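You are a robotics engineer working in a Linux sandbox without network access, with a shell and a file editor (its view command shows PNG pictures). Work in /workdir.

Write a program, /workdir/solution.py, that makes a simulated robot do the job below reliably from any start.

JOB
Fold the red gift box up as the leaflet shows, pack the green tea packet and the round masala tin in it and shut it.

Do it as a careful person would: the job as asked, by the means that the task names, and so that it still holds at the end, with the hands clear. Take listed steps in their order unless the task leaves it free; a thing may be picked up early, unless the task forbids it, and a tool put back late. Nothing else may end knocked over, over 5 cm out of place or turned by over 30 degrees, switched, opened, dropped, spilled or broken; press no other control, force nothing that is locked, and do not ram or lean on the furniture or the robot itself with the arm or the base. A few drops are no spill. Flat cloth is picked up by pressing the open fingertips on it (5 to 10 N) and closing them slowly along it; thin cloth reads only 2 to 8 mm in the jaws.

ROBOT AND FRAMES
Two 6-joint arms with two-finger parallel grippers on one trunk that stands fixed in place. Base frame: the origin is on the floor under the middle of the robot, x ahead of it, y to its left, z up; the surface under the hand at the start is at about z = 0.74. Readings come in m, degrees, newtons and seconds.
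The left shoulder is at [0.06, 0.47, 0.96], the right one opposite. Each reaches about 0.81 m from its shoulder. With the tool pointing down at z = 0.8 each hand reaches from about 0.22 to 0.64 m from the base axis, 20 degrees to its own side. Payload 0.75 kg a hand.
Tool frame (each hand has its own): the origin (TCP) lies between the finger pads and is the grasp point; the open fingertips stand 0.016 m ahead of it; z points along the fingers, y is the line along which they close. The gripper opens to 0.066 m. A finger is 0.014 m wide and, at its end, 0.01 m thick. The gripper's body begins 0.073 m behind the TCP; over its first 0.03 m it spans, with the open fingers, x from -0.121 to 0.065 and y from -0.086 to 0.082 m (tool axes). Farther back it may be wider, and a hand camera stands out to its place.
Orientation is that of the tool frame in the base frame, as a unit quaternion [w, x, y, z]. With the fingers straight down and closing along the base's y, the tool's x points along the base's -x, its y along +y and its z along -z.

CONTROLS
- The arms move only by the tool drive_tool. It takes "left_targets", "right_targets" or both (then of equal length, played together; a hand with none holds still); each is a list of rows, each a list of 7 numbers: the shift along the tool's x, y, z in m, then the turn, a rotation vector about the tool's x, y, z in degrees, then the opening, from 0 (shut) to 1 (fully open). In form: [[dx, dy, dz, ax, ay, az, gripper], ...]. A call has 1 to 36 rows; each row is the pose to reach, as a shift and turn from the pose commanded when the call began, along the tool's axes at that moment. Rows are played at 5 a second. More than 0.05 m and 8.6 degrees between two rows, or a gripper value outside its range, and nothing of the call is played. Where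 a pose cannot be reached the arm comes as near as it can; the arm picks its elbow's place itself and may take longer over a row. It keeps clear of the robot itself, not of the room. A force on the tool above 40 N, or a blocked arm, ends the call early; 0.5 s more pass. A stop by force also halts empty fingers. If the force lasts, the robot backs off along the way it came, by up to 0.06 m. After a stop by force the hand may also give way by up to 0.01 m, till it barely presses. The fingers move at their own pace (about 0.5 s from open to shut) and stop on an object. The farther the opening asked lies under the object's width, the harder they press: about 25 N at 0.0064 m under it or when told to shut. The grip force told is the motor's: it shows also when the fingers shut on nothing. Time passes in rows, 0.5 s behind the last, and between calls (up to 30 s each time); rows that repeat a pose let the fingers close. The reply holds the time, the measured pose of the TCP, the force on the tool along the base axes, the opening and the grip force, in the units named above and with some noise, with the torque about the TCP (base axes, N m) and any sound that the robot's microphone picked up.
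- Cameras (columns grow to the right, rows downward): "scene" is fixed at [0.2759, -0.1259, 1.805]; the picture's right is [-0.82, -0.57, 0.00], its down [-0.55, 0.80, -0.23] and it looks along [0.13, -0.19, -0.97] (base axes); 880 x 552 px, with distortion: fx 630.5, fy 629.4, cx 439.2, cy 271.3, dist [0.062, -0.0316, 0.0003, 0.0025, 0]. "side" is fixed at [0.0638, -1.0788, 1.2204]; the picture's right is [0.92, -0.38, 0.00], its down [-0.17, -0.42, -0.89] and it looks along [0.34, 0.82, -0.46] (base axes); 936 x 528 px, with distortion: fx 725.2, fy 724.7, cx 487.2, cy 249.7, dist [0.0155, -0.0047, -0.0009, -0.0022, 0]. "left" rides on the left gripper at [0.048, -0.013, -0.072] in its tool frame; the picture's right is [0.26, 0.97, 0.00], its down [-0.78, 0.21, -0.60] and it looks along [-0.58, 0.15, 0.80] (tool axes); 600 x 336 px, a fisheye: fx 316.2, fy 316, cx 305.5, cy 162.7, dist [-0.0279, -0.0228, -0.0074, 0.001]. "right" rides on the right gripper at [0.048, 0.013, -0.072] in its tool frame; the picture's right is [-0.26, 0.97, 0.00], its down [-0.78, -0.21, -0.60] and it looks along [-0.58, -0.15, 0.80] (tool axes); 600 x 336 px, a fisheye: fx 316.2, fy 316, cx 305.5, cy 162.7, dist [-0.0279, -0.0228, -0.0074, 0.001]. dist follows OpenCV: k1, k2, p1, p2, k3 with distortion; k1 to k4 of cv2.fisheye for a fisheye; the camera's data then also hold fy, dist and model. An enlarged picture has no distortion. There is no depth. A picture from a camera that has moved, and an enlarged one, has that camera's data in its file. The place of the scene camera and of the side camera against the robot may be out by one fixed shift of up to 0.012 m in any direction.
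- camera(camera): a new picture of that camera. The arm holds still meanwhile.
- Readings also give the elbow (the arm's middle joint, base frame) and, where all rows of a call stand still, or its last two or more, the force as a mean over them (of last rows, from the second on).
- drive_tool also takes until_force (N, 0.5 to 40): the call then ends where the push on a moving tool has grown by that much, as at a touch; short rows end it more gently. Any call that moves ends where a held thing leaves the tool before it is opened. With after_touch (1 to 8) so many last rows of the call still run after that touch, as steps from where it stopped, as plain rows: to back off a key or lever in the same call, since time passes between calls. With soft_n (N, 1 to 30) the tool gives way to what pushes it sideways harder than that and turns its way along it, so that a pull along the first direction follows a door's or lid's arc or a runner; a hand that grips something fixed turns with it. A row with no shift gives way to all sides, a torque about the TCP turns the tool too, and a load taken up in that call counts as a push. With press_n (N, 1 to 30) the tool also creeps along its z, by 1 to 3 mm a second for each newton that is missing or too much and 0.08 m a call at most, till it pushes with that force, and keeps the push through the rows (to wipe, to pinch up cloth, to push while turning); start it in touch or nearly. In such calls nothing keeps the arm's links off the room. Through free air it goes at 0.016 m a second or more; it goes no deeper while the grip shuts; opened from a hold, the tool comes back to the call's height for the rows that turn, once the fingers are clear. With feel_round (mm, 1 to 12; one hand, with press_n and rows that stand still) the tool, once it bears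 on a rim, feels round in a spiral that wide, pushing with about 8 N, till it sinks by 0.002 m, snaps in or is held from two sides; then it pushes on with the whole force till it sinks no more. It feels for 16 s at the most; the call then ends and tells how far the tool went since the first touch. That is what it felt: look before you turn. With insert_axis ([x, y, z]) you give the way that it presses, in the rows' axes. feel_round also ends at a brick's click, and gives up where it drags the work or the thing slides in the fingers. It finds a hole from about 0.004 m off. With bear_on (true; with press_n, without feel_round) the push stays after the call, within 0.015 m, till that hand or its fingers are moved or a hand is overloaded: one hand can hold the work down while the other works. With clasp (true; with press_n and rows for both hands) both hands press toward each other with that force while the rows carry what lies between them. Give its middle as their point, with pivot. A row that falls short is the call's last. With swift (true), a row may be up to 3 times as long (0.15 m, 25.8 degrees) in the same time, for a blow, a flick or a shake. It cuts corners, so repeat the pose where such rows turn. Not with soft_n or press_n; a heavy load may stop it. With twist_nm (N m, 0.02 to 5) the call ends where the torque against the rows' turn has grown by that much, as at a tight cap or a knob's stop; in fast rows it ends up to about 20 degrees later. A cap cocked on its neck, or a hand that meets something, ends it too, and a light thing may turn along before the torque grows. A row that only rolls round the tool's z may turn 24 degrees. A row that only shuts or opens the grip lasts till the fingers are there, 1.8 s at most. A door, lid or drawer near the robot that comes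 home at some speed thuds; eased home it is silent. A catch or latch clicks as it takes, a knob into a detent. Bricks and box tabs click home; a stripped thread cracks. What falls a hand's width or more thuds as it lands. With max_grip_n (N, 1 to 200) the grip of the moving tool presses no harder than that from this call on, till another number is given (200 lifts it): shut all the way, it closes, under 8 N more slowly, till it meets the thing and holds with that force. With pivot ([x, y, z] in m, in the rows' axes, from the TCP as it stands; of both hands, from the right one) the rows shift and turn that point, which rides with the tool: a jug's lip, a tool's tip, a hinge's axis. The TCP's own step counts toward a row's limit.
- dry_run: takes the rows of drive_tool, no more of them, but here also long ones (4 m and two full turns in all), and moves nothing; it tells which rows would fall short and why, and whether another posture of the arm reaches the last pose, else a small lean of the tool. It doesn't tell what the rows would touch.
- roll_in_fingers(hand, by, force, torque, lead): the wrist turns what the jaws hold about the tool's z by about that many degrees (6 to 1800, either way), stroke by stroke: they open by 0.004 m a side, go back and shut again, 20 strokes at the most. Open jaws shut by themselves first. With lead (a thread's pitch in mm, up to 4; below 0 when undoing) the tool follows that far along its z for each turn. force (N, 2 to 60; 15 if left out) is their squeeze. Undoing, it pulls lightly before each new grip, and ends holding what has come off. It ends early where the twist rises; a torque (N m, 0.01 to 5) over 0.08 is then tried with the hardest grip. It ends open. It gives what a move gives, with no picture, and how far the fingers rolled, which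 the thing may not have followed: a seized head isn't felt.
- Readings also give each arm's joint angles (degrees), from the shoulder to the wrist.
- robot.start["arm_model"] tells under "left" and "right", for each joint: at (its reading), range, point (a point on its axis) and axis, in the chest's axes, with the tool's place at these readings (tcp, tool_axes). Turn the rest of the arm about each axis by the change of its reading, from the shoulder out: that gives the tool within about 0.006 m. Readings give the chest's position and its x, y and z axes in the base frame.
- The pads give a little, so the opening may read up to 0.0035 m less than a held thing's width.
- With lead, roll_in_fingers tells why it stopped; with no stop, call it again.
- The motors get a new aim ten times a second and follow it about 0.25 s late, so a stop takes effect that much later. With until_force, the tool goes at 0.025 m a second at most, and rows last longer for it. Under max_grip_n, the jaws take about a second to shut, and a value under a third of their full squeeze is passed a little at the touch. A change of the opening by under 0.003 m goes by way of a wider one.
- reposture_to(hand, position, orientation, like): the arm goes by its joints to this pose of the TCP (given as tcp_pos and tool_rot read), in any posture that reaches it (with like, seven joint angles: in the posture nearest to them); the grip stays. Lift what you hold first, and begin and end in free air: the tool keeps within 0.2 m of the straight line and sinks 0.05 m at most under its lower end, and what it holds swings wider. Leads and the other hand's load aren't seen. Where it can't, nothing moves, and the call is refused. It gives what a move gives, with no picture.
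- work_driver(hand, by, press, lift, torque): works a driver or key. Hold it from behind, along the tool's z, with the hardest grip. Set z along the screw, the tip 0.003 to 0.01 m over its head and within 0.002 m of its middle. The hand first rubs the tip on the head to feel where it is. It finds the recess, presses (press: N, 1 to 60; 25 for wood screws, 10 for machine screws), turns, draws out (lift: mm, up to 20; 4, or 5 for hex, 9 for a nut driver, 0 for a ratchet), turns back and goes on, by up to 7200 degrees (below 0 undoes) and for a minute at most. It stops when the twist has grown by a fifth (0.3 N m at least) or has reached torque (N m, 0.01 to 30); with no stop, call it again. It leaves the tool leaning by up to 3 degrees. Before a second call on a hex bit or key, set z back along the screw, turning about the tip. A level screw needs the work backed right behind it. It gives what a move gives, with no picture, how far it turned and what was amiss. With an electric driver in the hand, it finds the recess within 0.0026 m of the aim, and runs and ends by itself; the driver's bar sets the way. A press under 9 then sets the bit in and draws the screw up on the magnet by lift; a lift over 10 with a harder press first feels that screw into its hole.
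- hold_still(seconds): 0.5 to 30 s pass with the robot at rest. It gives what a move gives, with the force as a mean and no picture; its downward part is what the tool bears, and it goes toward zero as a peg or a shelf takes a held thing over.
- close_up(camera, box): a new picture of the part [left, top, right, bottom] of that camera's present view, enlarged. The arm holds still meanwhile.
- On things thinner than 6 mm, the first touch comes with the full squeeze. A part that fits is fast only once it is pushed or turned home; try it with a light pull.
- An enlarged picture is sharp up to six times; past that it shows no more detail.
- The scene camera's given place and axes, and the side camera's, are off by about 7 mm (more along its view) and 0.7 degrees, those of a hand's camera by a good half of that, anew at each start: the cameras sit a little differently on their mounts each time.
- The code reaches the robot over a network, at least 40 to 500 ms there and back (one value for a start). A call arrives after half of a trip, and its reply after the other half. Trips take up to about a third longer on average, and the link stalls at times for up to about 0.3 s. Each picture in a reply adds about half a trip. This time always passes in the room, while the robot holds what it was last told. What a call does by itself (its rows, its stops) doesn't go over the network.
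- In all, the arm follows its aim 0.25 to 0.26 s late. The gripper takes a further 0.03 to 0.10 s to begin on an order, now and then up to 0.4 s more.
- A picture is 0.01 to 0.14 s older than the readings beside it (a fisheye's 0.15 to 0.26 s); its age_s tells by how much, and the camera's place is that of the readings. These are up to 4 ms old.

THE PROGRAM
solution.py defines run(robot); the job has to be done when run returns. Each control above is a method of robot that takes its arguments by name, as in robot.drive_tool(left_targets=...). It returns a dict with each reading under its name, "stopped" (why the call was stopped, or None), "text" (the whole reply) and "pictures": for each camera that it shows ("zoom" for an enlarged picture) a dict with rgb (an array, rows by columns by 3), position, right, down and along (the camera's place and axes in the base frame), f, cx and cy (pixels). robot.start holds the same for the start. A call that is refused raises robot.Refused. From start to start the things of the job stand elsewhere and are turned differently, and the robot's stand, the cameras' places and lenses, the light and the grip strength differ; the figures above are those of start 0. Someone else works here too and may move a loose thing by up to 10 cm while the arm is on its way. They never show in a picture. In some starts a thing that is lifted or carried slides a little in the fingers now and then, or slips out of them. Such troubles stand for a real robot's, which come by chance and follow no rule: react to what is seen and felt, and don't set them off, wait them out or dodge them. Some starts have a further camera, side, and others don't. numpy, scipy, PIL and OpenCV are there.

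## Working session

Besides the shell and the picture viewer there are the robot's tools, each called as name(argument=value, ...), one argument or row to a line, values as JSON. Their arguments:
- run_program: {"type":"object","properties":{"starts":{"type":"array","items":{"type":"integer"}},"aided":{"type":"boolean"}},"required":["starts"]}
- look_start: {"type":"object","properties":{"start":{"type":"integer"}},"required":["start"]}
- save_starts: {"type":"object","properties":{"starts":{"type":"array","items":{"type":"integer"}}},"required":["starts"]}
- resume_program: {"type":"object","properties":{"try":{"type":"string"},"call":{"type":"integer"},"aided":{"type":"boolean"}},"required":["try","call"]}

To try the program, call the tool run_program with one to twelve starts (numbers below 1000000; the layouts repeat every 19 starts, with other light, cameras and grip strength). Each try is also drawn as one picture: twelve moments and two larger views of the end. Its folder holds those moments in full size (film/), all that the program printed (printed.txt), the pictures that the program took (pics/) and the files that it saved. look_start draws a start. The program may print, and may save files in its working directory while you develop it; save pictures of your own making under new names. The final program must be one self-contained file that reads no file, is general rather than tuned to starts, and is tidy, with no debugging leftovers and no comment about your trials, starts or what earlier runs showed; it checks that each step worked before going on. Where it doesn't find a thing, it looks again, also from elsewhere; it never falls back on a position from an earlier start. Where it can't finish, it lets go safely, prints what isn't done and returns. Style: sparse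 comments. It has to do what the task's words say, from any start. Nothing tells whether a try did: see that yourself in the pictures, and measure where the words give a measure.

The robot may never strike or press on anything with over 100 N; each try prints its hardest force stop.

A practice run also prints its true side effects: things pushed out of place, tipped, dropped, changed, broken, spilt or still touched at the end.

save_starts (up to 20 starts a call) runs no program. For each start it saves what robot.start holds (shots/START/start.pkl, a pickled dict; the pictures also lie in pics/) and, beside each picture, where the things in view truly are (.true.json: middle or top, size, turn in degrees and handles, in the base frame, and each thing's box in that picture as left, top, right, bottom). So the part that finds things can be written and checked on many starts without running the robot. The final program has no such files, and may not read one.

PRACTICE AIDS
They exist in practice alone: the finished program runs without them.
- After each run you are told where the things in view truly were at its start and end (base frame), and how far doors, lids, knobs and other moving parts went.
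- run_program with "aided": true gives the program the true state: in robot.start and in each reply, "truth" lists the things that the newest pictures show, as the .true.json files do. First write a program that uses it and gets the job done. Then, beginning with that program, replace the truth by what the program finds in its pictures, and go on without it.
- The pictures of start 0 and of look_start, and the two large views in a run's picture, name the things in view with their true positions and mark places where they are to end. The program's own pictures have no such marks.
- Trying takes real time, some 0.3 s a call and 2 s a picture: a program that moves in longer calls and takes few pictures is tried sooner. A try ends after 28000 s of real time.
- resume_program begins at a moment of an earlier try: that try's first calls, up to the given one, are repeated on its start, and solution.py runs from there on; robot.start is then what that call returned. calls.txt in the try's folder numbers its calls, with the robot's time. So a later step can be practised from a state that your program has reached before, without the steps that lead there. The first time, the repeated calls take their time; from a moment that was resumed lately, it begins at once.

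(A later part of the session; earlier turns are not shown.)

run_program(
  starts=[16,0,13,4,6,20,21,24,29,34],
  aided=true,
)

```text
start 16: the program ran to its end; ended at 224 s after 113 calls; force stops 0; side effects: none; picture: runs/065_start16/film.png
truly, at the start (base frame, m): red gift box middle [0.384, -0.132, 0.747], turned -90.0 degrees; green tea packet middle [0.448, 0.246, 0.754], turned 20.0 degrees; red gift box inside top [0.388, -0.132, 0.748], turned -90.0 degrees; round masala tin middle [0.346, 0.259, 0.754], turned 31.0 degrees; red gift box front wall middle [0.299, -0.132, 0.747], turned to 0.0 degrees (shut 90.0, open 0.0); red gift box right front ear middle [0.301, -0.24, 0.747], turned to -0.0 degrees (shut 90.0, open 0.0); red gift box left front ear middle [0.301, -0.024, 0.747], turned to -0.0 degrees (shut 90.0, open 0.0); red gift box left inner wall middle [0.384, 0.045, 0.747], turned to -0.0 degrees (shut 90.0, open 0.0); red gift box right outer wall middle [0.384, -0.247, 0.747], turned to 0.0 degrees (shut 90.0, open 0.0); red gift box left outer wall middle [0.384, -0.017, 0.747], turned to 0.0 degrees (shut 90.0, open 0.0); grey work board middle [0.457, -0.132, 0.743], turned -90.0 degrees; red gift box back wall middle [0.469, -0.132, 0.747], turned to -0.0 degrees (shut 90.0, open 0.0); red gift box left wall top middle [0.384, 0.014, 0.747], turned to -0.0 degrees (shut 90.0, open 0.0); red gift box right wall top middle [0.384, -0.278, 0.747], turned to -0.0 degrees (shut 90.0, open 0.0); red gift box right back ear middle [0.467, -0.24, 0.747], turned to 0.0 degrees (shut 90.0, open 0.0); red gift box left back ear middle [0.467, -0.024, 0.747], turned to 0.0 degrees (shut 90.0, open 0.0)
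truly, at the end (base frame, m): red gift box middle [0.384, -0.132, 0.747], turned -90.0 degrees; green tea packet middle [0.448, 0.246, 0.754], turned 20.0 degrees; red gift box inside top [0.388, -0.132, 0.748], turned -90.0 degrees; round masala tin middle [0.346, 0.259, 0.754], turned 31.0 degrees; red gift box right inner wall middle [0.384, -0.309, 0.747], turned to -0.0 degrees (shut 90.0, open 0.0); red gift box right wall top middle [0.384, -0.278, 0.747], turned to -0.0 degrees (shut 90.0, open 0.0); red gift box right front ear middle [0.301, -0.24, 0.747], turned to -0.0 degrees (shut 90.0, open 0.0); red gift box right outer wall middle [0.384, -0.247, 0.747], turned to 0.0 degrees (shut 90.0, open 0.0); red gift box right back ear middle [0.467, -0.24, 0.747], turned to 0.0 degrees (shut 90.0, open 0.0); red gift box front wall middle [0.299, -0.132, 0.747], turned to 0.0 degrees (shut 90.0, open 0.0); red gift box right lid wing middle [0.555, -0.231, 0.747], turned to 0.0 degrees (shut 90.0, open 0.0)
truly, parts that move: red gift box front wall turns from 90 (shut) to 0 (open) degrees: 0 at the start, 0 to 0 on the way, 0 at the end; red gift box right front ear turns from 90 (shut) to 0 (open) degrees: -0 at the start, -0 to -0 on the way, -0 at the end; red gift box left front ear turns from 90 (shut) to 0 (open) degrees: -0 at the start, -0 to -0 on the way, -0 at the end; red gift box left inner wall turns from 90 (shut) to 0 (open) degrees: -0 at the start, -0 to -0 on the way, -0 at the end; red gift box right outer wall turns from 90 (shut) to 0 (open) degrees: 0 at the start, 0 to 0 on the way, 0 at the end; red gift box left outer wall turns from 90 (shut) to 0 (open) degrees: 0 at the start, 0 to 0 on the way, 0 at the end; red gift box back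 wall turns from 90 (shut) to 0 (open) degrees: -0 at the start, -0 to -0 on the way, -0 at the end; red gift box left wall top turns from 90 (shut) to 0 (open) degrees: -0 at the start, -0 to -0 on the way, -0 at the end

start 0: the program ran to its end; ended at 187 s after 89 calls; force stops 0; side effects: none; picture: runs/065_start0/film.png
truly, at the start (base frame, m): red gift box middle [0.369, -0.361, 0.747], turned 130.0 degrees; green tea packet middle [0.541, -0.13, 0.754], turned 113.0 degrees; red gift box inside top [0.366, -0.363, 0.748], turned 130.0 degrees; round masala tin middle [0.395, -0.048, 0.754], turned 16.0 degrees; red gift box back wall middle [0.304, -0.416, 0.747], turned to -0.0 degrees (shut 90.0, open 0.0); grey work board middle [0.31, -0.402, 0.743], turned -135.0 degrees; red gift box lid middle [0.24, -0.47, 0.747], turned to -0.0 degrees (shut 90.0, open 0.0); red gift box left back ear middle [0.375, -0.497, 0.747], turned to 0.0 degrees (shut 90.0, open 0.0); red gift box left lid wing middle [0.303, -0.546, 0.747], turned to 0.0 degrees (shut 90.0, open 0.0); red gift box right back ear middle [0.236, -0.332, 0.747], turned to 0.0 degrees (shut 90.0, open 0.0); red gift box left outer wall middle [0.443, -0.449, 0.747], turned to -0.0 degrees (shut 90.0, open 0.0); red gift box right lid wing middle [0.175, -0.395, 0.747], turned to 0.0 degrees (shut 90.0, open 0.0); red gift box right inner wall middle [0.255, -0.225, 0.747], turned to -0.0 degrees (shut 90.0, open 0.0); red gift box right outer wall middle [0.295, -0.273, 0.747], turned to 0.0 degrees (shut 90.0, open 0.0); red gift box left wall top middle [0.464, -0.473, 0.747], turned to -0.0 degrees (shut 90.0, open 0.0); red gift box right front ear middle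 [0.364, -0.224, 0.747], turned to -0.0 degrees (shut 90.0, open 0.0)
truly, at the end (base frame, m): red gift box middle [0.369, -0.361, 0.747], turned 130.0 degrees; green tea packet middle [0.541, -0.13, 0.754], turned 113.0 degrees; red gift box inside top [0.366, -0.363, 0.748], turned 130.0 degrees; round masala tin middle [0.395, -0.048, 0.754], turned 16.0 degrees; red gift box back wall middle [0.304, -0.416, 0.747], turned to -0.0 degrees (shut 90.0, open 0.0); red gift box lid middle [0.24, -0.47, 0.747], turned to -0.0 degrees (shut 90.0, open 0.0); red gift box left lid wing middle [0.303, -0.546, 0.747], turned to 0.0 degrees (shut 90.0, open 0.0); grey work board middle [0.31, -0.402, 0.743], turned -135.0 degrees; red gift box left back ear middle [0.375, -0.497, 0.747], turned to 0.0 degrees (shut 90.0, open 0.0); red gift box tuck flap middle [0.179, -0.522, 0.747], turned to -0.0 degrees (shut 90.0, open 0.0); red gift box right lid wing middle [0.175, -0.395, 0.747], turned to 0.0 degrees (shut 90.0, open 0.0); red gift box left outer wall middle [0.443, -0.449, 0.747], turned to -0.0 degrees (shut 90.0, open 0.0); red gift box right back ear middle [0.236, -0.332, 0.747], turned to 0.0 degrees (shut 90.0, open 0.0); red gift box left wall top middle [0.464, -0.473, 0.747], turned to -0.0 degrees (shut 90.0, open 0.0); red gift box left inner wall middle [0.484, -0.496, 0.747], turned to -0.0 degrees (shut 90.0, open 0.0); red gift box right outer wall middle [0.295, -0.273, 0.747], turned to 0.0 degrees (shut 90.0, open 0.0)
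truly, parts that move: red gift box back wall turns from 90 (shut) to 0 (open) degrees: -0 at the start, -0 to -0 on the way, -0 at the end; red gift box lid turns from 90 (shut) to 0 (open) degrees: -0 at the start, -0 to -0 on the way, -0 at the end; red gift box left back ear turns from 90 (shut) to 0 (open) degrees: 0 at the start, 0 to 0 on the way, 0 at the end; red gift box left lid wing turns from 90 (shut) to 0 (open) degrees: 0 at the start, 0 to 0 on the way, 0 at the end; red gift box right back ear turns from 90 (shut) to 0 (open) degrees: 0 at the start, 0 to 0 on the way, 0 at the end; red gift box left outer wall turns from 90 (shut) to 0 (open) degrees: -0 at the start, -0 to -0 on the way, -0 at the end; red gift box right lid wing turns from 90 (shut) to 0 (open) degrees: 0 at the start, 0 to 0 on the way, 0 at the end; red gift box right inner wall turns from 90 (shut) to 0 (open) degrees: -0 at the start, -0 to -0 on the way, -0 at the end

start 13: the program ran to its end; ended at 197 s after 94 calls; force stops 0; side effects: none; picture: runs/065_start13/film.png
truly, at the start (base frame, m): red gift box middle [0.417, -0.319, 0.747], turned 160.0 degrees; green tea packet middle [0.522, -0.112, 0.754], turned 139.0 degrees; red gift box inside top [0.416, -0.323, 0.748], turned 160.0 degrees; round masala tin middle [0.407, -0.055, 0.754], turned 90.0 degrees; red gift box right front ear middle [0.345, -0.203, 0.747], turned to -0.0 degrees (shut 90.0, open 0.0); red gift box right back ear middle [0.287, -0.36, 0.747], turned to 0.0 degrees (shut 90.0, open 0.0); red gift box right outer wall middle [0.309, -0.279, 0.747], turned to 0.0 degrees (shut 90.0, open 0.0); red gift box right wall top middle [0.28, -0.268, 0.747],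 turned to -0.0 degrees (shut 90.0, open 0.0); red gift box right inner wall middle [0.251, -0.257, 0.747], turned to -0.0 degrees (shut 90.0, open 0.0); red gift box back wall middle [0.387, -0.399, 0.747], turned to -0.0 degrees (shut 90.0, open 0.0); grey work board middle [0.285, -0.427, 0.743], turned -135.0 degrees; red gift box right lid wing middle [0.265, -0.444, 0.747], turned to 0.0 degrees (shut 90.0, open 0.0); red gift box lid middle [0.358, -0.478, 0.747], turned to -0.0 degrees (shut 90.0, open 0.0); red gift box front wall middle [0.447, -0.24, 0.747], turned to 0.0 degrees (shut 90.0, open 0.0); red gift box left back ear middle [0.489, -0.435, 0.747], turned to 0.0 degrees (shut 90.0, open 0.0); red gift box left outer wall middle [0.525, -0.359, 0.747], turned to 0.0 degrees (shut 90.0, open 0.0)
truly, at the end (base frame, m): red gift box middle [0.417, -0.319, 0.747], turned 160.0 degrees; green tea packet middle [0.522, -0.112, 0.754], turned 139.0 degrees; red gift box inside top [0.416, -0.323, 0.748], turned 160.0 degrees; round masala tin middle [0.407, -0.055, 0.754], turned 90.0 degrees; red gift box right lid wing middle [0.265, -0.444, 0.747], turned to 0.0 degrees (shut 90.0, open 0.0); red gift box lid middle [0.358, -0.478, 0.747], turned to -0.0 degrees (shut 90.0, open 0.0); grey work board middle [0.285, -0.427, 0.743], turned -135.0 degrees; red gift box tuck flap middle [0.33, -0.553, 0.747], turned to -0.0 degrees (shut 90.0, open 0.0); red gift box right back ear middle [0.287, -0.36, 0.747], turned to 0.0 degrees (shut 90.0, open 0.0); red gift box back wall middle [0.387, -0.399, 0.747], turned to -0.0 degrees (shut 90.0, open 0.0); red gift box left lid wing middle [0.451, -0.514, 0.747], turned to 0.0 degrees (shut 90.0, open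 0.0); red gift box right outer wall middle [0.309, -0.279, 0.747], turned to 0.0 degrees (shut 90.0, open 0.0); red gift box left back ear middle [0.489, -0.435, 0.747], turned to 0.0 degrees (shut 90.0, open 0.0); red gift box right wall top middle [0.28, -0.268, 0.747], turned to -0.0 degrees (shut 90.0, open 0.0); red gift box right inner wall middle [0.251, -0.257, 0.747], turned to -0.0 degrees (shut 90.0, open 0.0); leaflet middle [0.566, -0.618, 0.873], turned -137.0 degrees
truly, parts that move: red gift box right front ear turns from 90 (shut) to 0 (open) degrees: -0 at the start, -0 to -0 on the way, -0 at the end; red gift box right back ear turns from 90 (shut) to 0 (open) degrees: 0 at the start, 0 to 0 on the way, 0 at the end; red gift box right outer wall turns from 90 (shut) to 0 (open) degrees: 0 at the start, 0 to 0 on the way, 0 at the end; red gift box right wall top turns from 90 (shut) to 0 (open) degrees: -0 at the start, -0 to -0 on the way, -0 at the end; red gift box right inner wall turns from 90 (shut) to 0 (open) degrees: -0 at the start, -0 to -0 on the way, -0 at the end; red gift box back wall turns from 90 (shut) to 0 (open) degrees: -0 at the start, -0 to -0 on the way, -0 at the end; red gift box right lid wing turns from 90 (shut) to 0 (open) degrees: 0 at the start, 0 to 0 on the way, 0 at the end; red gift box lid turns from 90 (shut) to 0 (open) degrees: -0 at the start, -0 to -0 on the way, -0 at the end

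start 4: the program ran to its end; ended at 272 s after 113 calls; force stops 0; side effects: none; picture: runs/065_start4/film.png
truly, at the start (base frame, m): red gift box middle [0.424, -0.071, 0.747], turned -139.0 degrees; green tea packet middle [0.298, 0.289, 0.754], turned -87.0 degrees; red gift box inside top [0.426, -0.074, 0.748], turned -139.0 degrees; round masala tin middle [0.539, 0.296, 0.754], turned 106.0 degrees; red gift box right front ear middle [0.287, -0.078, 0.747], turned to -0.0 degrees (shut 90.0, open 0.0); red gift box left front ear middle [0.452, 0.063, 0.747], turned to -0.0 degrees (shut 90.0, open 0.0); red gift box right outer wall middle [0.336, -0.146, 0.747], turned to 0.0 degrees (shut 90.0, open 0.0); red gift box right wall top middle [0.312, -0.166, 0.747], turned to -0.0 degrees (shut 90.0, open 0.0); red gift box front wall middle [0.369, -0.007, 0.747], turned to 0.0 degrees (shut 90.0, open 0.0); red gift box right inner wall middle [0.289, -0.186, 0.747], turned to -0.0 degrees (shut 90.0, open 0.0); red gift box right back ear middle [0.396, -0.205, 0.747], turned to 0.0 degrees (shut 90.0, open 0.0); grey work board middle [0.453, -0.003, 0.743], turned -91.0 degrees; red gift box left wall top middle [0.535, 0.024, 0.747], turned to -0.0 degrees (shut 90.0, open 0.0); red gift box left outer wall middle [0.511, 0.004, 0.747], turned to 0.0 degrees (shut 90.0, open 0.0); red gift box left inner wall middle [0.558, 0.044, 0.747], turned to -0.0 degrees (shut 90.0, open 0.0); red gift box back wall middle [0.479, -0.136, 0.747], turned to -0.0 degrees (shut 90.0, open 0.0)
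truly, at the end (base frame, m): red gift box middle [0.424, -0.071, 0.747], turned -139.0 degrees; green tea packet middle [0.298, 0.289, 0.754], turned -87.0 degrees; red gift box inside top [0.426, -0.074, 0.748], turned -139.0 degrees; round masala tin middle [0.539, 0.296, 0.754], turned 106.0 degrees; red gift box right lid wing middle [0.459, -0.265, 0.747], turned to 0.0 degrees (shut 90.0, open 0.0); red gift box right back ear middle [0.396, -0.205, 0.747], turned to 0.0 degrees (shut 90.0, open 0.0); red gift box right inner wall middle [0.289, -0.186, 0.747], turned to -0.0 degrees (shut 90.0, open 0.0); red gift box right wall top middle [0.312, -0.166, 0.747], turned to -0.0 degrees (shut 90.0, open 0.0); red gift box right outer wall middle [0.336, -0.146, 0.747], turned to 0.0 degrees (shut 90.0, open 0.0); red gift box tuck flap middle [0.586, -0.261, 0.747], turned to -0.0 degrees (shut 90.0, open 0.0); red gift box lid middle [0.533, -0.199, 0.747], turned to -0.0 degrees (shut 90.0, open 0.0)
truly, parts that move: red gift box right front ear turns from 90 (shut) to 0 (open) degrees: -0 at the start, -0 to -0 on the way, -0 at the end; red gift box left front ear turns from 90 (shut) to 0 (open) degrees: -0 at the start, -0 to -0 on the way, -0 at the end; red gift box right outer wall turns from 90 (shut) to 0 (open) degrees: 0 at the start, 0 to 0 on the way, 0 at the end; red gift box right wall top turns from 90 (shut) to 0 (open) degrees: -0 at the start, -0 to -0 on the way, -0 at the end; red gift box front wall turns from 90 (shut) to 0 (open) degrees: 0 at the start, 0 to 0 on the way, 0 at the end; red gift box right inner wall turns from 90 (shut) to 0 (open) degrees: -0 at the start, -0 to -0 on the way, -0 at the end; red gift box right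 back ear turns from 90 (shut) to 0 (open) degrees: 0 at the start, 0 to 0 on the way, 0 at the end; red gift box left wall top turns from 90 (shut) to 0 (open) degrees: -0 at the start, -0 to -0 on the way, -0 at the end

start 6: the program ran to its end; ended at 239 s after 106 calls; force stops 0; side effects: none; picture: runs/065_start6/film.png
truly, at the start (base frame, m): red gift box middle [0.413, -0.12, 0.747], turned 21.0 degrees; green tea packet middle [0.438, 0.198, 0.754], turned -87.0 degrees; red gift box inside top [0.411, -0.117, 0.748], turned 21.0 degrees; round masala tin middle [0.31, 0.322, 0.754], turned 73.0 degrees; red gift box tuck flap middle [0.325, 0.113, 0.747], turned to -0.0 degrees (shut 90.0, open 0.0); red gift box left back ear middle [0.282, -0.08, 0.747], turned to 0.0 degrees (shut 90.0, open 0.0); red gift box left outer wall middle [0.305, -0.161, 0.747], turned to 0.0 degrees (shut 90.0, open 0.0); red gift box left lid wing middle [0.26, 0.005, 0.747], turned to 0.0 degrees (shut 90.0, open 0.0); red gift box lid middle [0.354, 0.038, 0.747], turned to -0.0 degrees (shut 90.0, open 0.0); red gift box left wall top middle [0.276, -0.172, 0.747], turned to -0.0 degrees (shut 90.0, open 0.0); red gift box left inner wall middle [0.247, -0.182, 0.747], turned to -0.0 degrees (shut 90.0, open 0.0); red gift box back wall middle [0.383, -0.041, 0.747], turned to -0.0 degrees (shut 90.0, open 0.0); red gift box right lid wing middle [0.446, 0.074, 0.747], turned to 0.0 degrees (shut 90.0, open 0.0); grey work board middle [0.409, -0.08, 0.743], turned -90.0 degrees; red gift box left front ear middle [0.341, -0.236, 0.747], turned to -0.0 degrees (shut 90.0, open 0.0); red gift box front wall middle [0.442, -0.2, 0.747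], turned to 0.0 degrees (shut 90.0, open 0.0)
truly, at the end (base frame, m): red gift box middle [0.413, -0.12, 0.747], turned 21.0 degrees; green tea packet middle [0.438, 0.198, 0.754], turned -87.0 degrees; red gift box inside top [0.411, -0.117, 0.748], turned 21.0 degrees; round masala tin middle [0.31, 0.322, 0.754], turned 73.0 degrees; red gift box left front ear middle [0.341, -0.236, 0.747], turned to -0.0 degrees (shut 90.0, open 0.0); red gift box left inner wall middle [0.247, -0.182, 0.747], turned to -0.0 degrees (shut 90.0, open 0.0); red gift box left wall top middle [0.276, -0.172, 0.747], turned to -0.0 degrees (shut 90.0, open 0.0); red gift box front wall middle [0.442, -0.2, 0.747], turned to 0.0 degrees (shut 90.0, open 0.0); red gift box left outer wall middle [0.305, -0.161, 0.747], turned to 0.0 degrees (shut 90.0, open 0.0); red gift box tuck flap middle [0.325, 0.113, 0.747], turned to -0.0 degrees (shut 90.0, open 0.0)
truly, parts that move: red gift box tuck flap turns from 90 (shut) to 0 (open) degrees: -0 at the start, -0 to -0 on the way, -0 at the end; red gift box left back ear turns from 90 (shut) to 0 (open) degrees: 0 at the start, 0 to 0 on the way, 0 at the end; red gift box left outer wall turns from 90 (shut) to 0 (open) degrees: 0 at the start, 0 to 0 on the way, 0 at the end; red gift box left lid wing turns from 90 (shut) to 0 (open) degrees: 0 at the start, 0 to 0 on the way, 0 at the end; red gift box lid turns from 90 (shut) to 0 (open) degrees: -0 at the start, -0 to -0 on the way, -0 at the end; red gift box left wall top turns from 90 (shut) to 0 (open) degrees: -0 at the start, -0 to -0 on the way, -0 at the end; red gift box left inner wall turns from 90 (shut) to 0 (open) degrees: -0 at the start, -0 to -0 on the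 way, -0 at the end; red gift box back wall turns from 90 (shut) to 0 (open) degrees: -0 at the start, -0 to -0 on the way, -0 at the end

start 20: the program ran to its end; ended at 210 s after 109 calls; force stops 0; side effects: none; picture: runs/065_start20/film.png
truly, at the start (base frame, m): red gift box middle [0.402, -0.178, 0.747], turned -112.0 degrees; green tea packet middle [0.342, 0.217, 0.754], turned -12.0 degrees; red gift box inside top [0.405, -0.179, 0.748], turned -112.0 degrees; round masala tin middle [0.544, 0.171, 0.754], turned 52.0 degrees; red gift box left front ear middle [0.364, -0.046, 0.747], turned to -0.0 degrees (shut 90.0, open 0.0); red gift box left inner wall middle [0.467, -0.013, 0.747], turned to -0.0 degrees (shut 90.0, open 0.0); red gift box front wall middle [0.323, -0.146, 0.747], turned to 0.0 degrees (shut 90.0, open 0.0); red gift box left wall top middle [0.456, -0.042, 0.747], turned to -0.0 degrees (shut 90.0, open 0.0); red gift box right front ear middle [0.284, -0.247, 0.747], turned to -0.0 degrees (shut 90.0, open 0.0); red gift box left outer wall middle [0.444, -0.071, 0.747], turned to 0.0 degrees (shut 90.0, open 0.0); red gift box right outer wall middle [0.359, -0.284, 0.747], turned to 0.0 degrees (shut 90.0, open 0.0); red gift box right wall top middle [0.348, -0.314, 0.747], turned to -0.0 degrees (shut 90.0, open 0.0); grey work board middle [0.454, -0.11, 0.743], turned -90.0 degrees; red gift box back wall middle [0.481, -0.209, 0.747], turned to -0.0 degrees (shut 90.0, open 0.0); red gift box right inner wall middle [0.336, -0.342, 0.747], turned to -0.0 degrees (shut 90.0, open 0.0); red gift box right back ear middle [0.439, -0.309, 0.747], turned to 0.0 degrees (shut 90.0, open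 0.0)
truly, at the end (base frame, m): red gift box middle [0.402, -0.178, 0.747], turned -112.0 degrees; green tea packet middle [0.342, 0.217, 0.754], turned -12.0 degrees; red gift box inside top [0.405, -0.179, 0.748], turned -112.0 degrees; round masala tin middle [0.544, 0.171, 0.754], turned 52.0 degrees; red gift box right inner wall middle [0.336, -0.342, 0.747], turned to -0.0 degrees (shut 90.0, open 0.0); red gift box right wall top middle [0.348, -0.314, 0.747], turned to -0.0 degrees (shut 90.0, open 0.0); red gift box right outer wall middle [0.359, -0.284, 0.747], turned to 0.0 degrees (shut 90.0, open 0.0); red gift box right back ear middle [0.439, -0.309, 0.747], turned to 0.0 degrees (shut 90.0, open 0.0); red gift box right front ear middle [0.284, -0.247, 0.747], turned to -0.0 degrees (shut 90.0, open 0.0); red gift box right lid wing middle [0.524, -0.333, 0.747], turned to 0.0 degrees (shut 90.0, open 0.0); red gift box back wall middle [0.481, -0.209, 0.747], turned to -0.0 degrees (shut 90.0, open 0.0); red gift box front wall middle [0.323, -0.146, 0.747], turned to 0.0 degrees (shut 90.0, open 0.0); red gift box lid middle [0.559, -0.24, 0.747], turned to -0.0 degrees (shut 90.0, open 0.0)
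truly, parts that move: red gift box left front ear turns from 90 (shut) to 0 (open) degrees: -0 at the start, -0 to -0 on the way, -0 at the end; red gift box left inner wall turns from 90 (shut) to 0 (open) degrees: -0 at the start, -0 to -0 on the way, -0 at the end; red gift box front wall turns from 90 (shut) to 0 (open) degrees: 0 at the start, 0 to 0 on the way, 0 at the end; red gift box left wall top turns from 90 (shut) to 0 (open) degrees: -0 at the start, -0 to -0 on the way, -0 at the end; red gift box right front ear turns from 90 (shut) to 0 (open) degrees: -0 at the start, -0 to -0 on the way, -0 at the end; red gift box left outer wall turns from 90 (shut) to 0 (open) degrees: 0 at the start, 0 to 0 on the way, 0 at the end; red gift box right outer wall turns from 90 (shut) to 0 (open) degrees: 0 at the start, 0 to 0 on the way, 0 at the end; red gift box right wall top turns from 90 (shut) to 0 (open) degrees: -0 at the start, -0 to -0 on the way, -0 at the end

start 21: the program ran to its end; ended at 207 s after 107 calls; force stops 0; side effects: none; picture: runs/065_start21/film.png
truly, at the start (base frame, m): red gift box middle [0.325, -0.111, 0.747], turned -90.0 degrees; green tea packet middle [0.382, 0.158, 0.754], turned 99.0 degrees; red gift box inside top [0.329, -0.111, 0.748], turned -90.0 degrees; round masala tin middle [0.373, 0.263, 0.754], turned -116.0 degrees; red gift box left inner wall middle [0.325, 0.066, 0.747], turned to -0.0 degrees (shut 90.0, open 0.0); red gift box left wall top middle [0.325, 0.035, 0.747], turned to -0.0 degrees (shut 90.0, open 0.0); red gift box left outer wall middle [0.325, 0.004, 0.747], turned to 0.0 degrees (shut 90.0, open 0.0); red gift box left back ear middle [0.408,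 -0.003, 0.747], turned to 0.0 degrees (shut 90.0, open 0.0); red gift box front wall middle [0.241, -0.112, 0.747], turned to 0.0 degrees (shut 90.0, open 0.0); red gift box left front ear middle [0.242, -0.003, 0.747], turned to -0.0 degrees (shut 90.0, open 0.0); red gift box right front ear middle [0.243, -0.22, 0.747], turned to -0.0 degrees (shut 90.0, open 0.0); red gift box left lid wing middle [0.496, -0.011, 0.747], turned to 0.0 degrees (shut 90.0, open 0.0); red gift box right outer wall middle [0.326, -0.226, 0.747], turned to 0.0 degrees (shut 90.0, open 0.0); grey work board middle [0.398, -0.111, 0.743], turned -90.0 degrees; red gift box back wall middle [0.411, -0.111, 0.747], turned to -0.0 degrees (shut 90.0, open 0.0); red gift box right wall top middle [0.326, -0.257, 0.747], turned to -0.0 degrees (shut 90.0, open 0.0)
truly, at the end (base frame, m): red gift box middle [0.325, -0.111, 0.747], turned -90.0 degrees; green tea packet middle [0.382, 0.158, 0.754], turned 99.0 degrees; red gift box inside top [0.329, -0.111, 0.748], turned -90.0 degrees; round masala tin middle [0.373, 0.263, 0.754], turned -116.0 degrees; red gift box right inner wall middle [0.326, -0.288, 0.747], turned to -0.0 degrees (shut 90.0, open 0.0); red gift box right wall top middle [0.326, -0.257, 0.747], turned to -0.0 degrees (shut 90.0, open 0.0); red gift box right outer wall middle [0.326, -0.226, 0.747], turned to 0.0 degrees (shut 90.0, open 0.0); red gift box right front ear middle [0.243, -0.22, 0.747], turned to -0.0 degrees (shut 90.0, open 0.0); red gift box right back ear middle [0.409, -0.219, 0.747], turned to 0.0 degrees (shut 90.0, open 0.0); red gift box right lid wing middle [0.496, -0.21, 0.747], turned to 0.0 degrees (shut 90.0, open 0.0); red gift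 box left inner wall middle [0.325, 0.066, 0.747], turned to -0.0 degrees (shut 90.0, open 0.0)
truly, parts that move: red gift box left inner wall turns from 90 (shut) to 0 (open) degrees: -0 at the start, -0 to -0 on the way, -0 at the end; red gift box left wall top turns from 90 (shut) to 0 (open) degrees: -0 at the start, -0 to -0 on the way, -0 at the end; red gift box left outer wall turns from 90 (shut) to 0 (open) degrees: 0 at the start, 0 to 0 on the way, 0 at the end; red gift box left back ear turns from 90 (shut) to 0 (open) degrees: 0 at the start, 0 to 0 on the way, 0 at the end; red gift box front wall turns from 90 (shut) to 0 (open) degrees: 0 at the start, 0 to 0 on the way, 0 at the end; red gift box left front ear turns from 90 (shut) to 0 (open) degrees: -0 at the start, -0 to -0 on the way, -0 at the end; red gift box right front ear turns from 90 (shut) to 0 (open) degrees: -0 at the start, -0 to -0 on the way, -0 at the end; red gift box left lid wing turns from 90 (shut) to 0 (open) degrees: 0 at the start, 0 to 0 on the way, 0 at the end

start 24: the program ran to its end; ended at 236 s after 113 calls; force stops 0; side effects: none; picture: runs/065_start24/film.png
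truly, at the start (base frame, m): red gift box middle [0.374, -0.143, 0.747], turned -131.0 degrees; green tea packet middle [0.484, 0.201, 0.754], turned 13.0 degrees; red gift box inside top [0.377, -0.146, 0.748], turned -131.0 degrees; round masala tin middle [0.381, 0.235, 0.754], turned -171.0 degrees; red gift box front wall middle [0.31, -0.087, 0.747], turned to 0.0 degrees (shut 90.0, open 0.0); red gift box left front ear middle [0.382, -0.007, 0.747], turned to -0.0 degrees (shut 90.0, open 0.0); grey work board middle [0.407, -0.082, 0.743], turned -90.0 degrees; red gift box right front ear middle [0.24, -0.17, 0.747], turned to -0.0 degrees (shut 90.0, open 0.0); red gift box right outer wall middle [0.299, -0.23, 0.747], turned to 0.0 degrees (shut 90.0, open 0.0); red gift box back wall middle [0.438, -0.199, 0.747], turned to -0.0 degrees (shut 90.0, open 0.0); red gift box left outer wall middle [0.449, -0.056, 0.747], turned to 0.0 degrees (shut 90.0, open 0.0); red gift box right wall top middle [0.278, -0.253, 0.747], turned to -0.0 degrees (shut 90.0, open 0.0); red gift box right back ear middle [0.366, -0.279, 0.747], turned to 0.0 degrees (shut 90.0, open 0.0); red gift box left wall top middle [0.47, -0.033, 0.747], turned to -0.0 degrees (shut 90.0, open 0.0); red gift box right inner wall middle [0.258, -0.277, 0.747], turned to -0.0 degrees (shut 90.0, open 0.0); red gift box left inner wall middle [0.49, -0.009, 0.747], turned to -0.0 degrees (shut 90.0, open 0.0)
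truly, at the end (base frame, m): red gift box middle [0.374, -0.143, 0.747], turned -131.0 degrees; green tea packet middle [0.484, 0.201, 0.754], turned 13.0 degrees; red gift box inside top [0.377, -0.146, 0.748], turned -131.0 degrees; round masala tin middle [0.381, 0.235, 0.754], turned -171.0 degrees; red gift box right inner wall middle [0.258, -0.277, 0.747], turned to -0.0 degrees (shut 90.0, open 0.0); red gift box right lid wing middle [0.438, -0.33, 0.747], turned to 0.0 degrees (shut 90.0, open 0.0); red gift box right back ear middle [0.366, -0.279, 0.747], turned to 0.0 degrees (shut 90.0, open 0.0); red gift box right wall top middle [0.278, -0.253, 0.747], turned to -0.0 degrees (shut 90.0, open 0.0); red gift box right outer wall middle [0.299, -0.23, 0.747], turned to 0.0 degrees (shut 90.0, open 0.0); red gift box lid middle [0.501, -0.254, 0.747], turned to -0.0 degrees (shut 90.0, open 0.0); red gift box back wall middle [0.438, -0.199, 0.747], turned to -0.0 degrees (shut 90.0, open 0.0); red gift box right front ear middle [0.24, -0.17, 0.747], turned to -0.0 degrees (shut 90.0, open 0.0); red gift box tuck flap middle [0.562, -0.307, 0.747], turned to -0.0 degrees (shut 90.0, open 0.0)
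truly, parts that move: red gift box front wall turns from 90 (shut) to 0 (open) degrees: 0 at the start, 0 to 0 on the way, 0 at the end; red gift box left front ear turns from 90 (shut) to 0 (open) degrees: -0 at the start, -0 to -0 on the way, -0 at the end; red gift box right front ear turns from 90 (shut) to 0 (open) degrees: -0 at the start, -0 to -0 on the way, -0 at the end; red gift box right outer wall turns from 90 (shut) to 0 (open) degrees: 0 at the start, 0 to 0 on the way, 0 at the end; red gift box back wall turns from 90 (shut) to 0 (open) degrees: -0 at the start, -0 to -0 on the way, -0 at the end; red gift box left outer wall turns from 90 (shut) to 0 (open) degrees: 0 at the start, 0 to 0 on the way, 0 at the end; red gift box right wall top turns from 90 (shut) to 0 (open) degrees: -0 at the start, -0 to -0 on the way, -0 at the end; red gift box right back ear turns from 90 (shut) to 0 (open) degrees: 0 at the start, 0 to 0 on the way, 0 at the end

start 29: the program ran to its end; ended at 201 s after 107 calls; force stops 0; side effects: none; picture: runs/065_start29/film.png
truly, at the start (base frame, m): red gift box middle [0.303, -0.187, 0.747], turned -158.0 degrees; green tea packet middle [0.579, 0.129, 0.754], turned 48.0 degrees; red gift box inside top [0.305, -0.191, 0.748], turned -158.0 degrees; round masala tin middle [0.47, 0.064, 0.754], turned -68.0 degrees; red gift box back wall middle [0.335, -0.266, 0.747], turned to -0.0 degrees (shut 90.0, open 0.0); grey work board middle [0.371, -0.204, 0.743], turned -135.0 degrees; red gift box lid middle [0.367, -0.344, 0.747], turned to -0.0 degrees (shut 90.0, open 0.0); red gift box left back ear middle [0.435, -0.224, 0.747], turned to 0.0 degrees (shut 90.0, open 0.0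); red gift box right back ear middle [0.234, -0.305, 0.747], turned to 0.0 degrees (shut 90.0, open 0.0); red gift box left outer wall middle [0.41, -0.144, 0.747], turned to 0.0 degrees (shut 90.0, open 0.0); red gift box right outer wall middle [0.197, -0.23, 0.747], turned to 0.0 degrees (shut 90.0, open 0.0); red gift box left lid wing middle [0.459, -0.308, 0.747], turned to 0.0 degrees (shut 90.0, open 0.0); red gift box right lid wing middle [0.275, -0.383, 0.747], turned to 0.0 degrees (shut 90.0, open 0.0); red gift box front wall middle [0.272, -0.109, 0.747], turned to 0.0 degrees (shut 90.0, open 0.0); red gift box left wall top middle [0.439, -0.133, 0.747], turned to -0.0 degrees (shut 90.0, open 0.0); red gift box right wall top middle [0.168, -0.242, 0.747], turned to -0.0 degrees (shut 90.0, open 0.0)
truly, at the end (base frame, m): red gift box middle [0.303, -0.187, 0.747], turned -158.0 degrees; green tea packet middle [0.579, 0.129, 0.754], turned 48.0 degrees; red gift box inside top [0.305, -0.191, 0.748], turned -158.0 degrees; round masala tin middle [0.47, 0.064, 0.754], turned -68.0 degrees; red gift box right lid wing middle [0.275, -0.383, 0.747], turned to 0.0 degrees (shut 90.0, open 0.0); red gift box tuck flap middle [0.397, -0.419, 0.747], turned to -0.0 degrees (shut 90.0, open 0.0); red gift box lid middle [0.367, -0.344, 0.747], turned to -0.0 degrees (shut 90.0, open 0.0); red gift box right back ear middle [0.234, -0.305, 0.747], turned to 0.0 degrees (shut 90.0, open 0.0); red gift box back wall middle [0.335, -0.266, 0.747], turned to -0.0 degrees (shut 90.0, open 0.0); yellow napkin middle [0.343, -0.681, 0.754]; red gift box left lid wing middle [0.459, -0.308, 0.747], turned to 0.0 degrees (shut 90.0, open 0.0); red gift box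 right outer wall middle [0.197, -0.23, 0.747], turned to 0.0 degrees (shut 90.0, open 0.0); red gift box right wall top middle [0.168, -0.242, 0.747], turned to -0.0 degrees (shut 90.0, open 0.0); red gift box right inner wall middle [0.139, -0.254, 0.747], turned to -0.0 degrees (shut 90.0, open 0.0); grey work board middle [0.371, -0.204, 0.743], turned -135.0 degrees; red gift box left back ear middle [0.435, -0.224, 0.747], turned to 0.0 degrees (shut 90.0, open 0.0)
truly, parts that move: red gift box back wall turns from 90 (shut) to 0 (open) degrees: -0 at the start, -0 to -0 on the way, -0 at the end; red gift box lid turns from 90 (shut) to 0 (open) degrees: -0 at the start, -0 to -0 on the way, -0 at the end; red gift box left back ear turns from 90 (shut) to 0 (open) degrees: 0 at the start, 0 to 0 on the way, 0 at the end; red gift box right back ear turns from 90 (shut) to 0 (open) degrees: 0 at the start, 0 to 0 on the way, 0 at the end; red gift box left outer wall turns from 90 (shut) to 0 (open) degrees: 0 at the start, 0 to 0 on the way, 0 at the end; red gift box right outer wall turns from 90 (shut) to 0 (open) degrees: 0 at the start, 0 to 0 on the way, 0 at the end; red gift box left lid wing turns from 90 (shut) to 0 (open) degrees: 0 at the start, 0 to 0 on the way, 0 at the end; red gift box right lid wing turns from 90 (shut) to 0 (open) degrees: 0 at the start, 0 to 0 on the way, 0 at the end

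start 34: the program ran to its end; ended at 218 s after 112 calls; force stops 0; side effects: none; picture: runs/065_start34/film.png
truly, at the start (base frame, m): red gift box middle [0.458, -0.163, 0.747], turned 153.0 degrees; green tea packet middle [0.392, 0.211, 0.754], turned 59.0 degrees; red gift box inside top [0.456, -0.166, 0.748], turned 153.0 degrees; round masala tin middle [0.31, 0.088, 0.754], turned 177.0 degrees; red gift box right back ear middle [0.323, -0.187, 0.747], turned to 0.0 degrees (shut 90.0, open 0.0); red gift box right wall top middle [0.328, -0.096, 0.747], turned to -0.0 degrees (shut 90.0, open 0.0); red gift box right outer wall middle [0.355, -0.11, 0.747], turned to 0.0 degrees (shut 90.0, open 0.0); red gift box right inner wall middle [0.3, -0.081, 0.747], turned to -0.0 degrees (shut 90.0, open 0.0); red gift box right lid wing middle [0.291, -0.269, 0.747], turned to 0.0 degrees (shut 90.0, open 0.0); red gift box right front ear middle [0.4, -0.039, 0.747], turned to -0.0 degrees (shut 90.0, open 0.0); red gift box back wall middle [0.418, -0.238, 0.747], turned to -0.0 degrees (shut 90.0, open 0.0); grey work board middle [0.453, -0.165, 0.743], turned -89.0 degrees; red gift box lid middle [0.38, -0.313, 0.747], turned to -0.0 degrees (shut 90.0, open 0.0); red gift box front wall middle [0.496, -0.088, 0.747], turned to 0.0 degrees (shut 90.0, open 0.0); red gift box tuck flap middle [0.343, -0.384, 0.747], turned to -0.0 degrees (shut 90.0, open 0.0); red gift box left back ear middle [0.515, -0.287, 0.747], turned to 0.0 degrees (shut 90.0, open 0.0)
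truly, at the end (base frame, m): red gift box middle [0.458, -0.163, 0.747], turned 153.0 degrees; green tea packet middle [0.392, 0.211, 0.754], turned 59.0 degrees; red gift box inside top [0.456, -0.166, 0.748], turned 153.0 degrees; round masala tin middle [0.31, 0.088, 0.754], turned 177.0 degrees; red gift box tuck flap middle [0.343, -0.384, 0.747], turned to -0.0 degrees (shut 90.0, open 0.0); red gift box lid middle [0.38, -0.313, 0.747], turned to -0.0 degrees (shut 90.0, open 0.0); red gift box right lid wing middle [0.291, -0.269, 0.747], turned to 0.0 degrees (shut 90.0, open 0.0); red gift box left lid wing middle [0.467, -0.36, 0.747], turned to 0.0 degrees (shut 90.0, open 0.0); red gift box back wall middle [0.418, -0.238, 0.747], turned to -0.0 degrees (shut 90.0, open 0.0); red gift box right back ear middle [0.323, -0.187, 0.747], turned to 0.0 degrees (shut 90.0, open 0.0); red gift box left back ear middle [0.515, -0.287, 0.747], turned to 0.0 degrees (shut 90.0, open 0.0); grey work board middle [0.453, -0.165, 0.743], turned -89.0 degrees
truly, parts that move: red gift box right back ear turns from 90 (shut) to 0 (open) degrees: 0 at the start, 0 to 0 on the way, 0 at the end; red gift box right wall top turns from 90 (shut) to 0 (open) degrees: -0 at the start, -0 to -0 on the way, -0 at the end; red gift box right outer wall turns from 90 (shut) to 0 (open) degrees: 0 at the start, 0 to 0 on the way, 0 at the end; red gift box right inner wall turns from 90 (shut) to 0 (open) degrees: -0 at the start, -0 to -0 on the way, -0 at the end; red gift box right lid wing turns from 90 (shut) to 0 (open) degrees: 0 at the start, 0 to 0 on the way, 0 at the end; red gift box right front ear turns from 90 (shut) to 0 (open) degrees: -0 at the start, -0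 to -0 on the way, -0 at the end; red gift box back wall turns from 90 (shut) to 0 (open) degrees: -0 at the start, -0 to -0 on the way, -0 at the end; red gift box lid turns from 90 (shut) to 0 (open) degrees: -0 at the start, -0 to -0 on the way, -0 at the end
```

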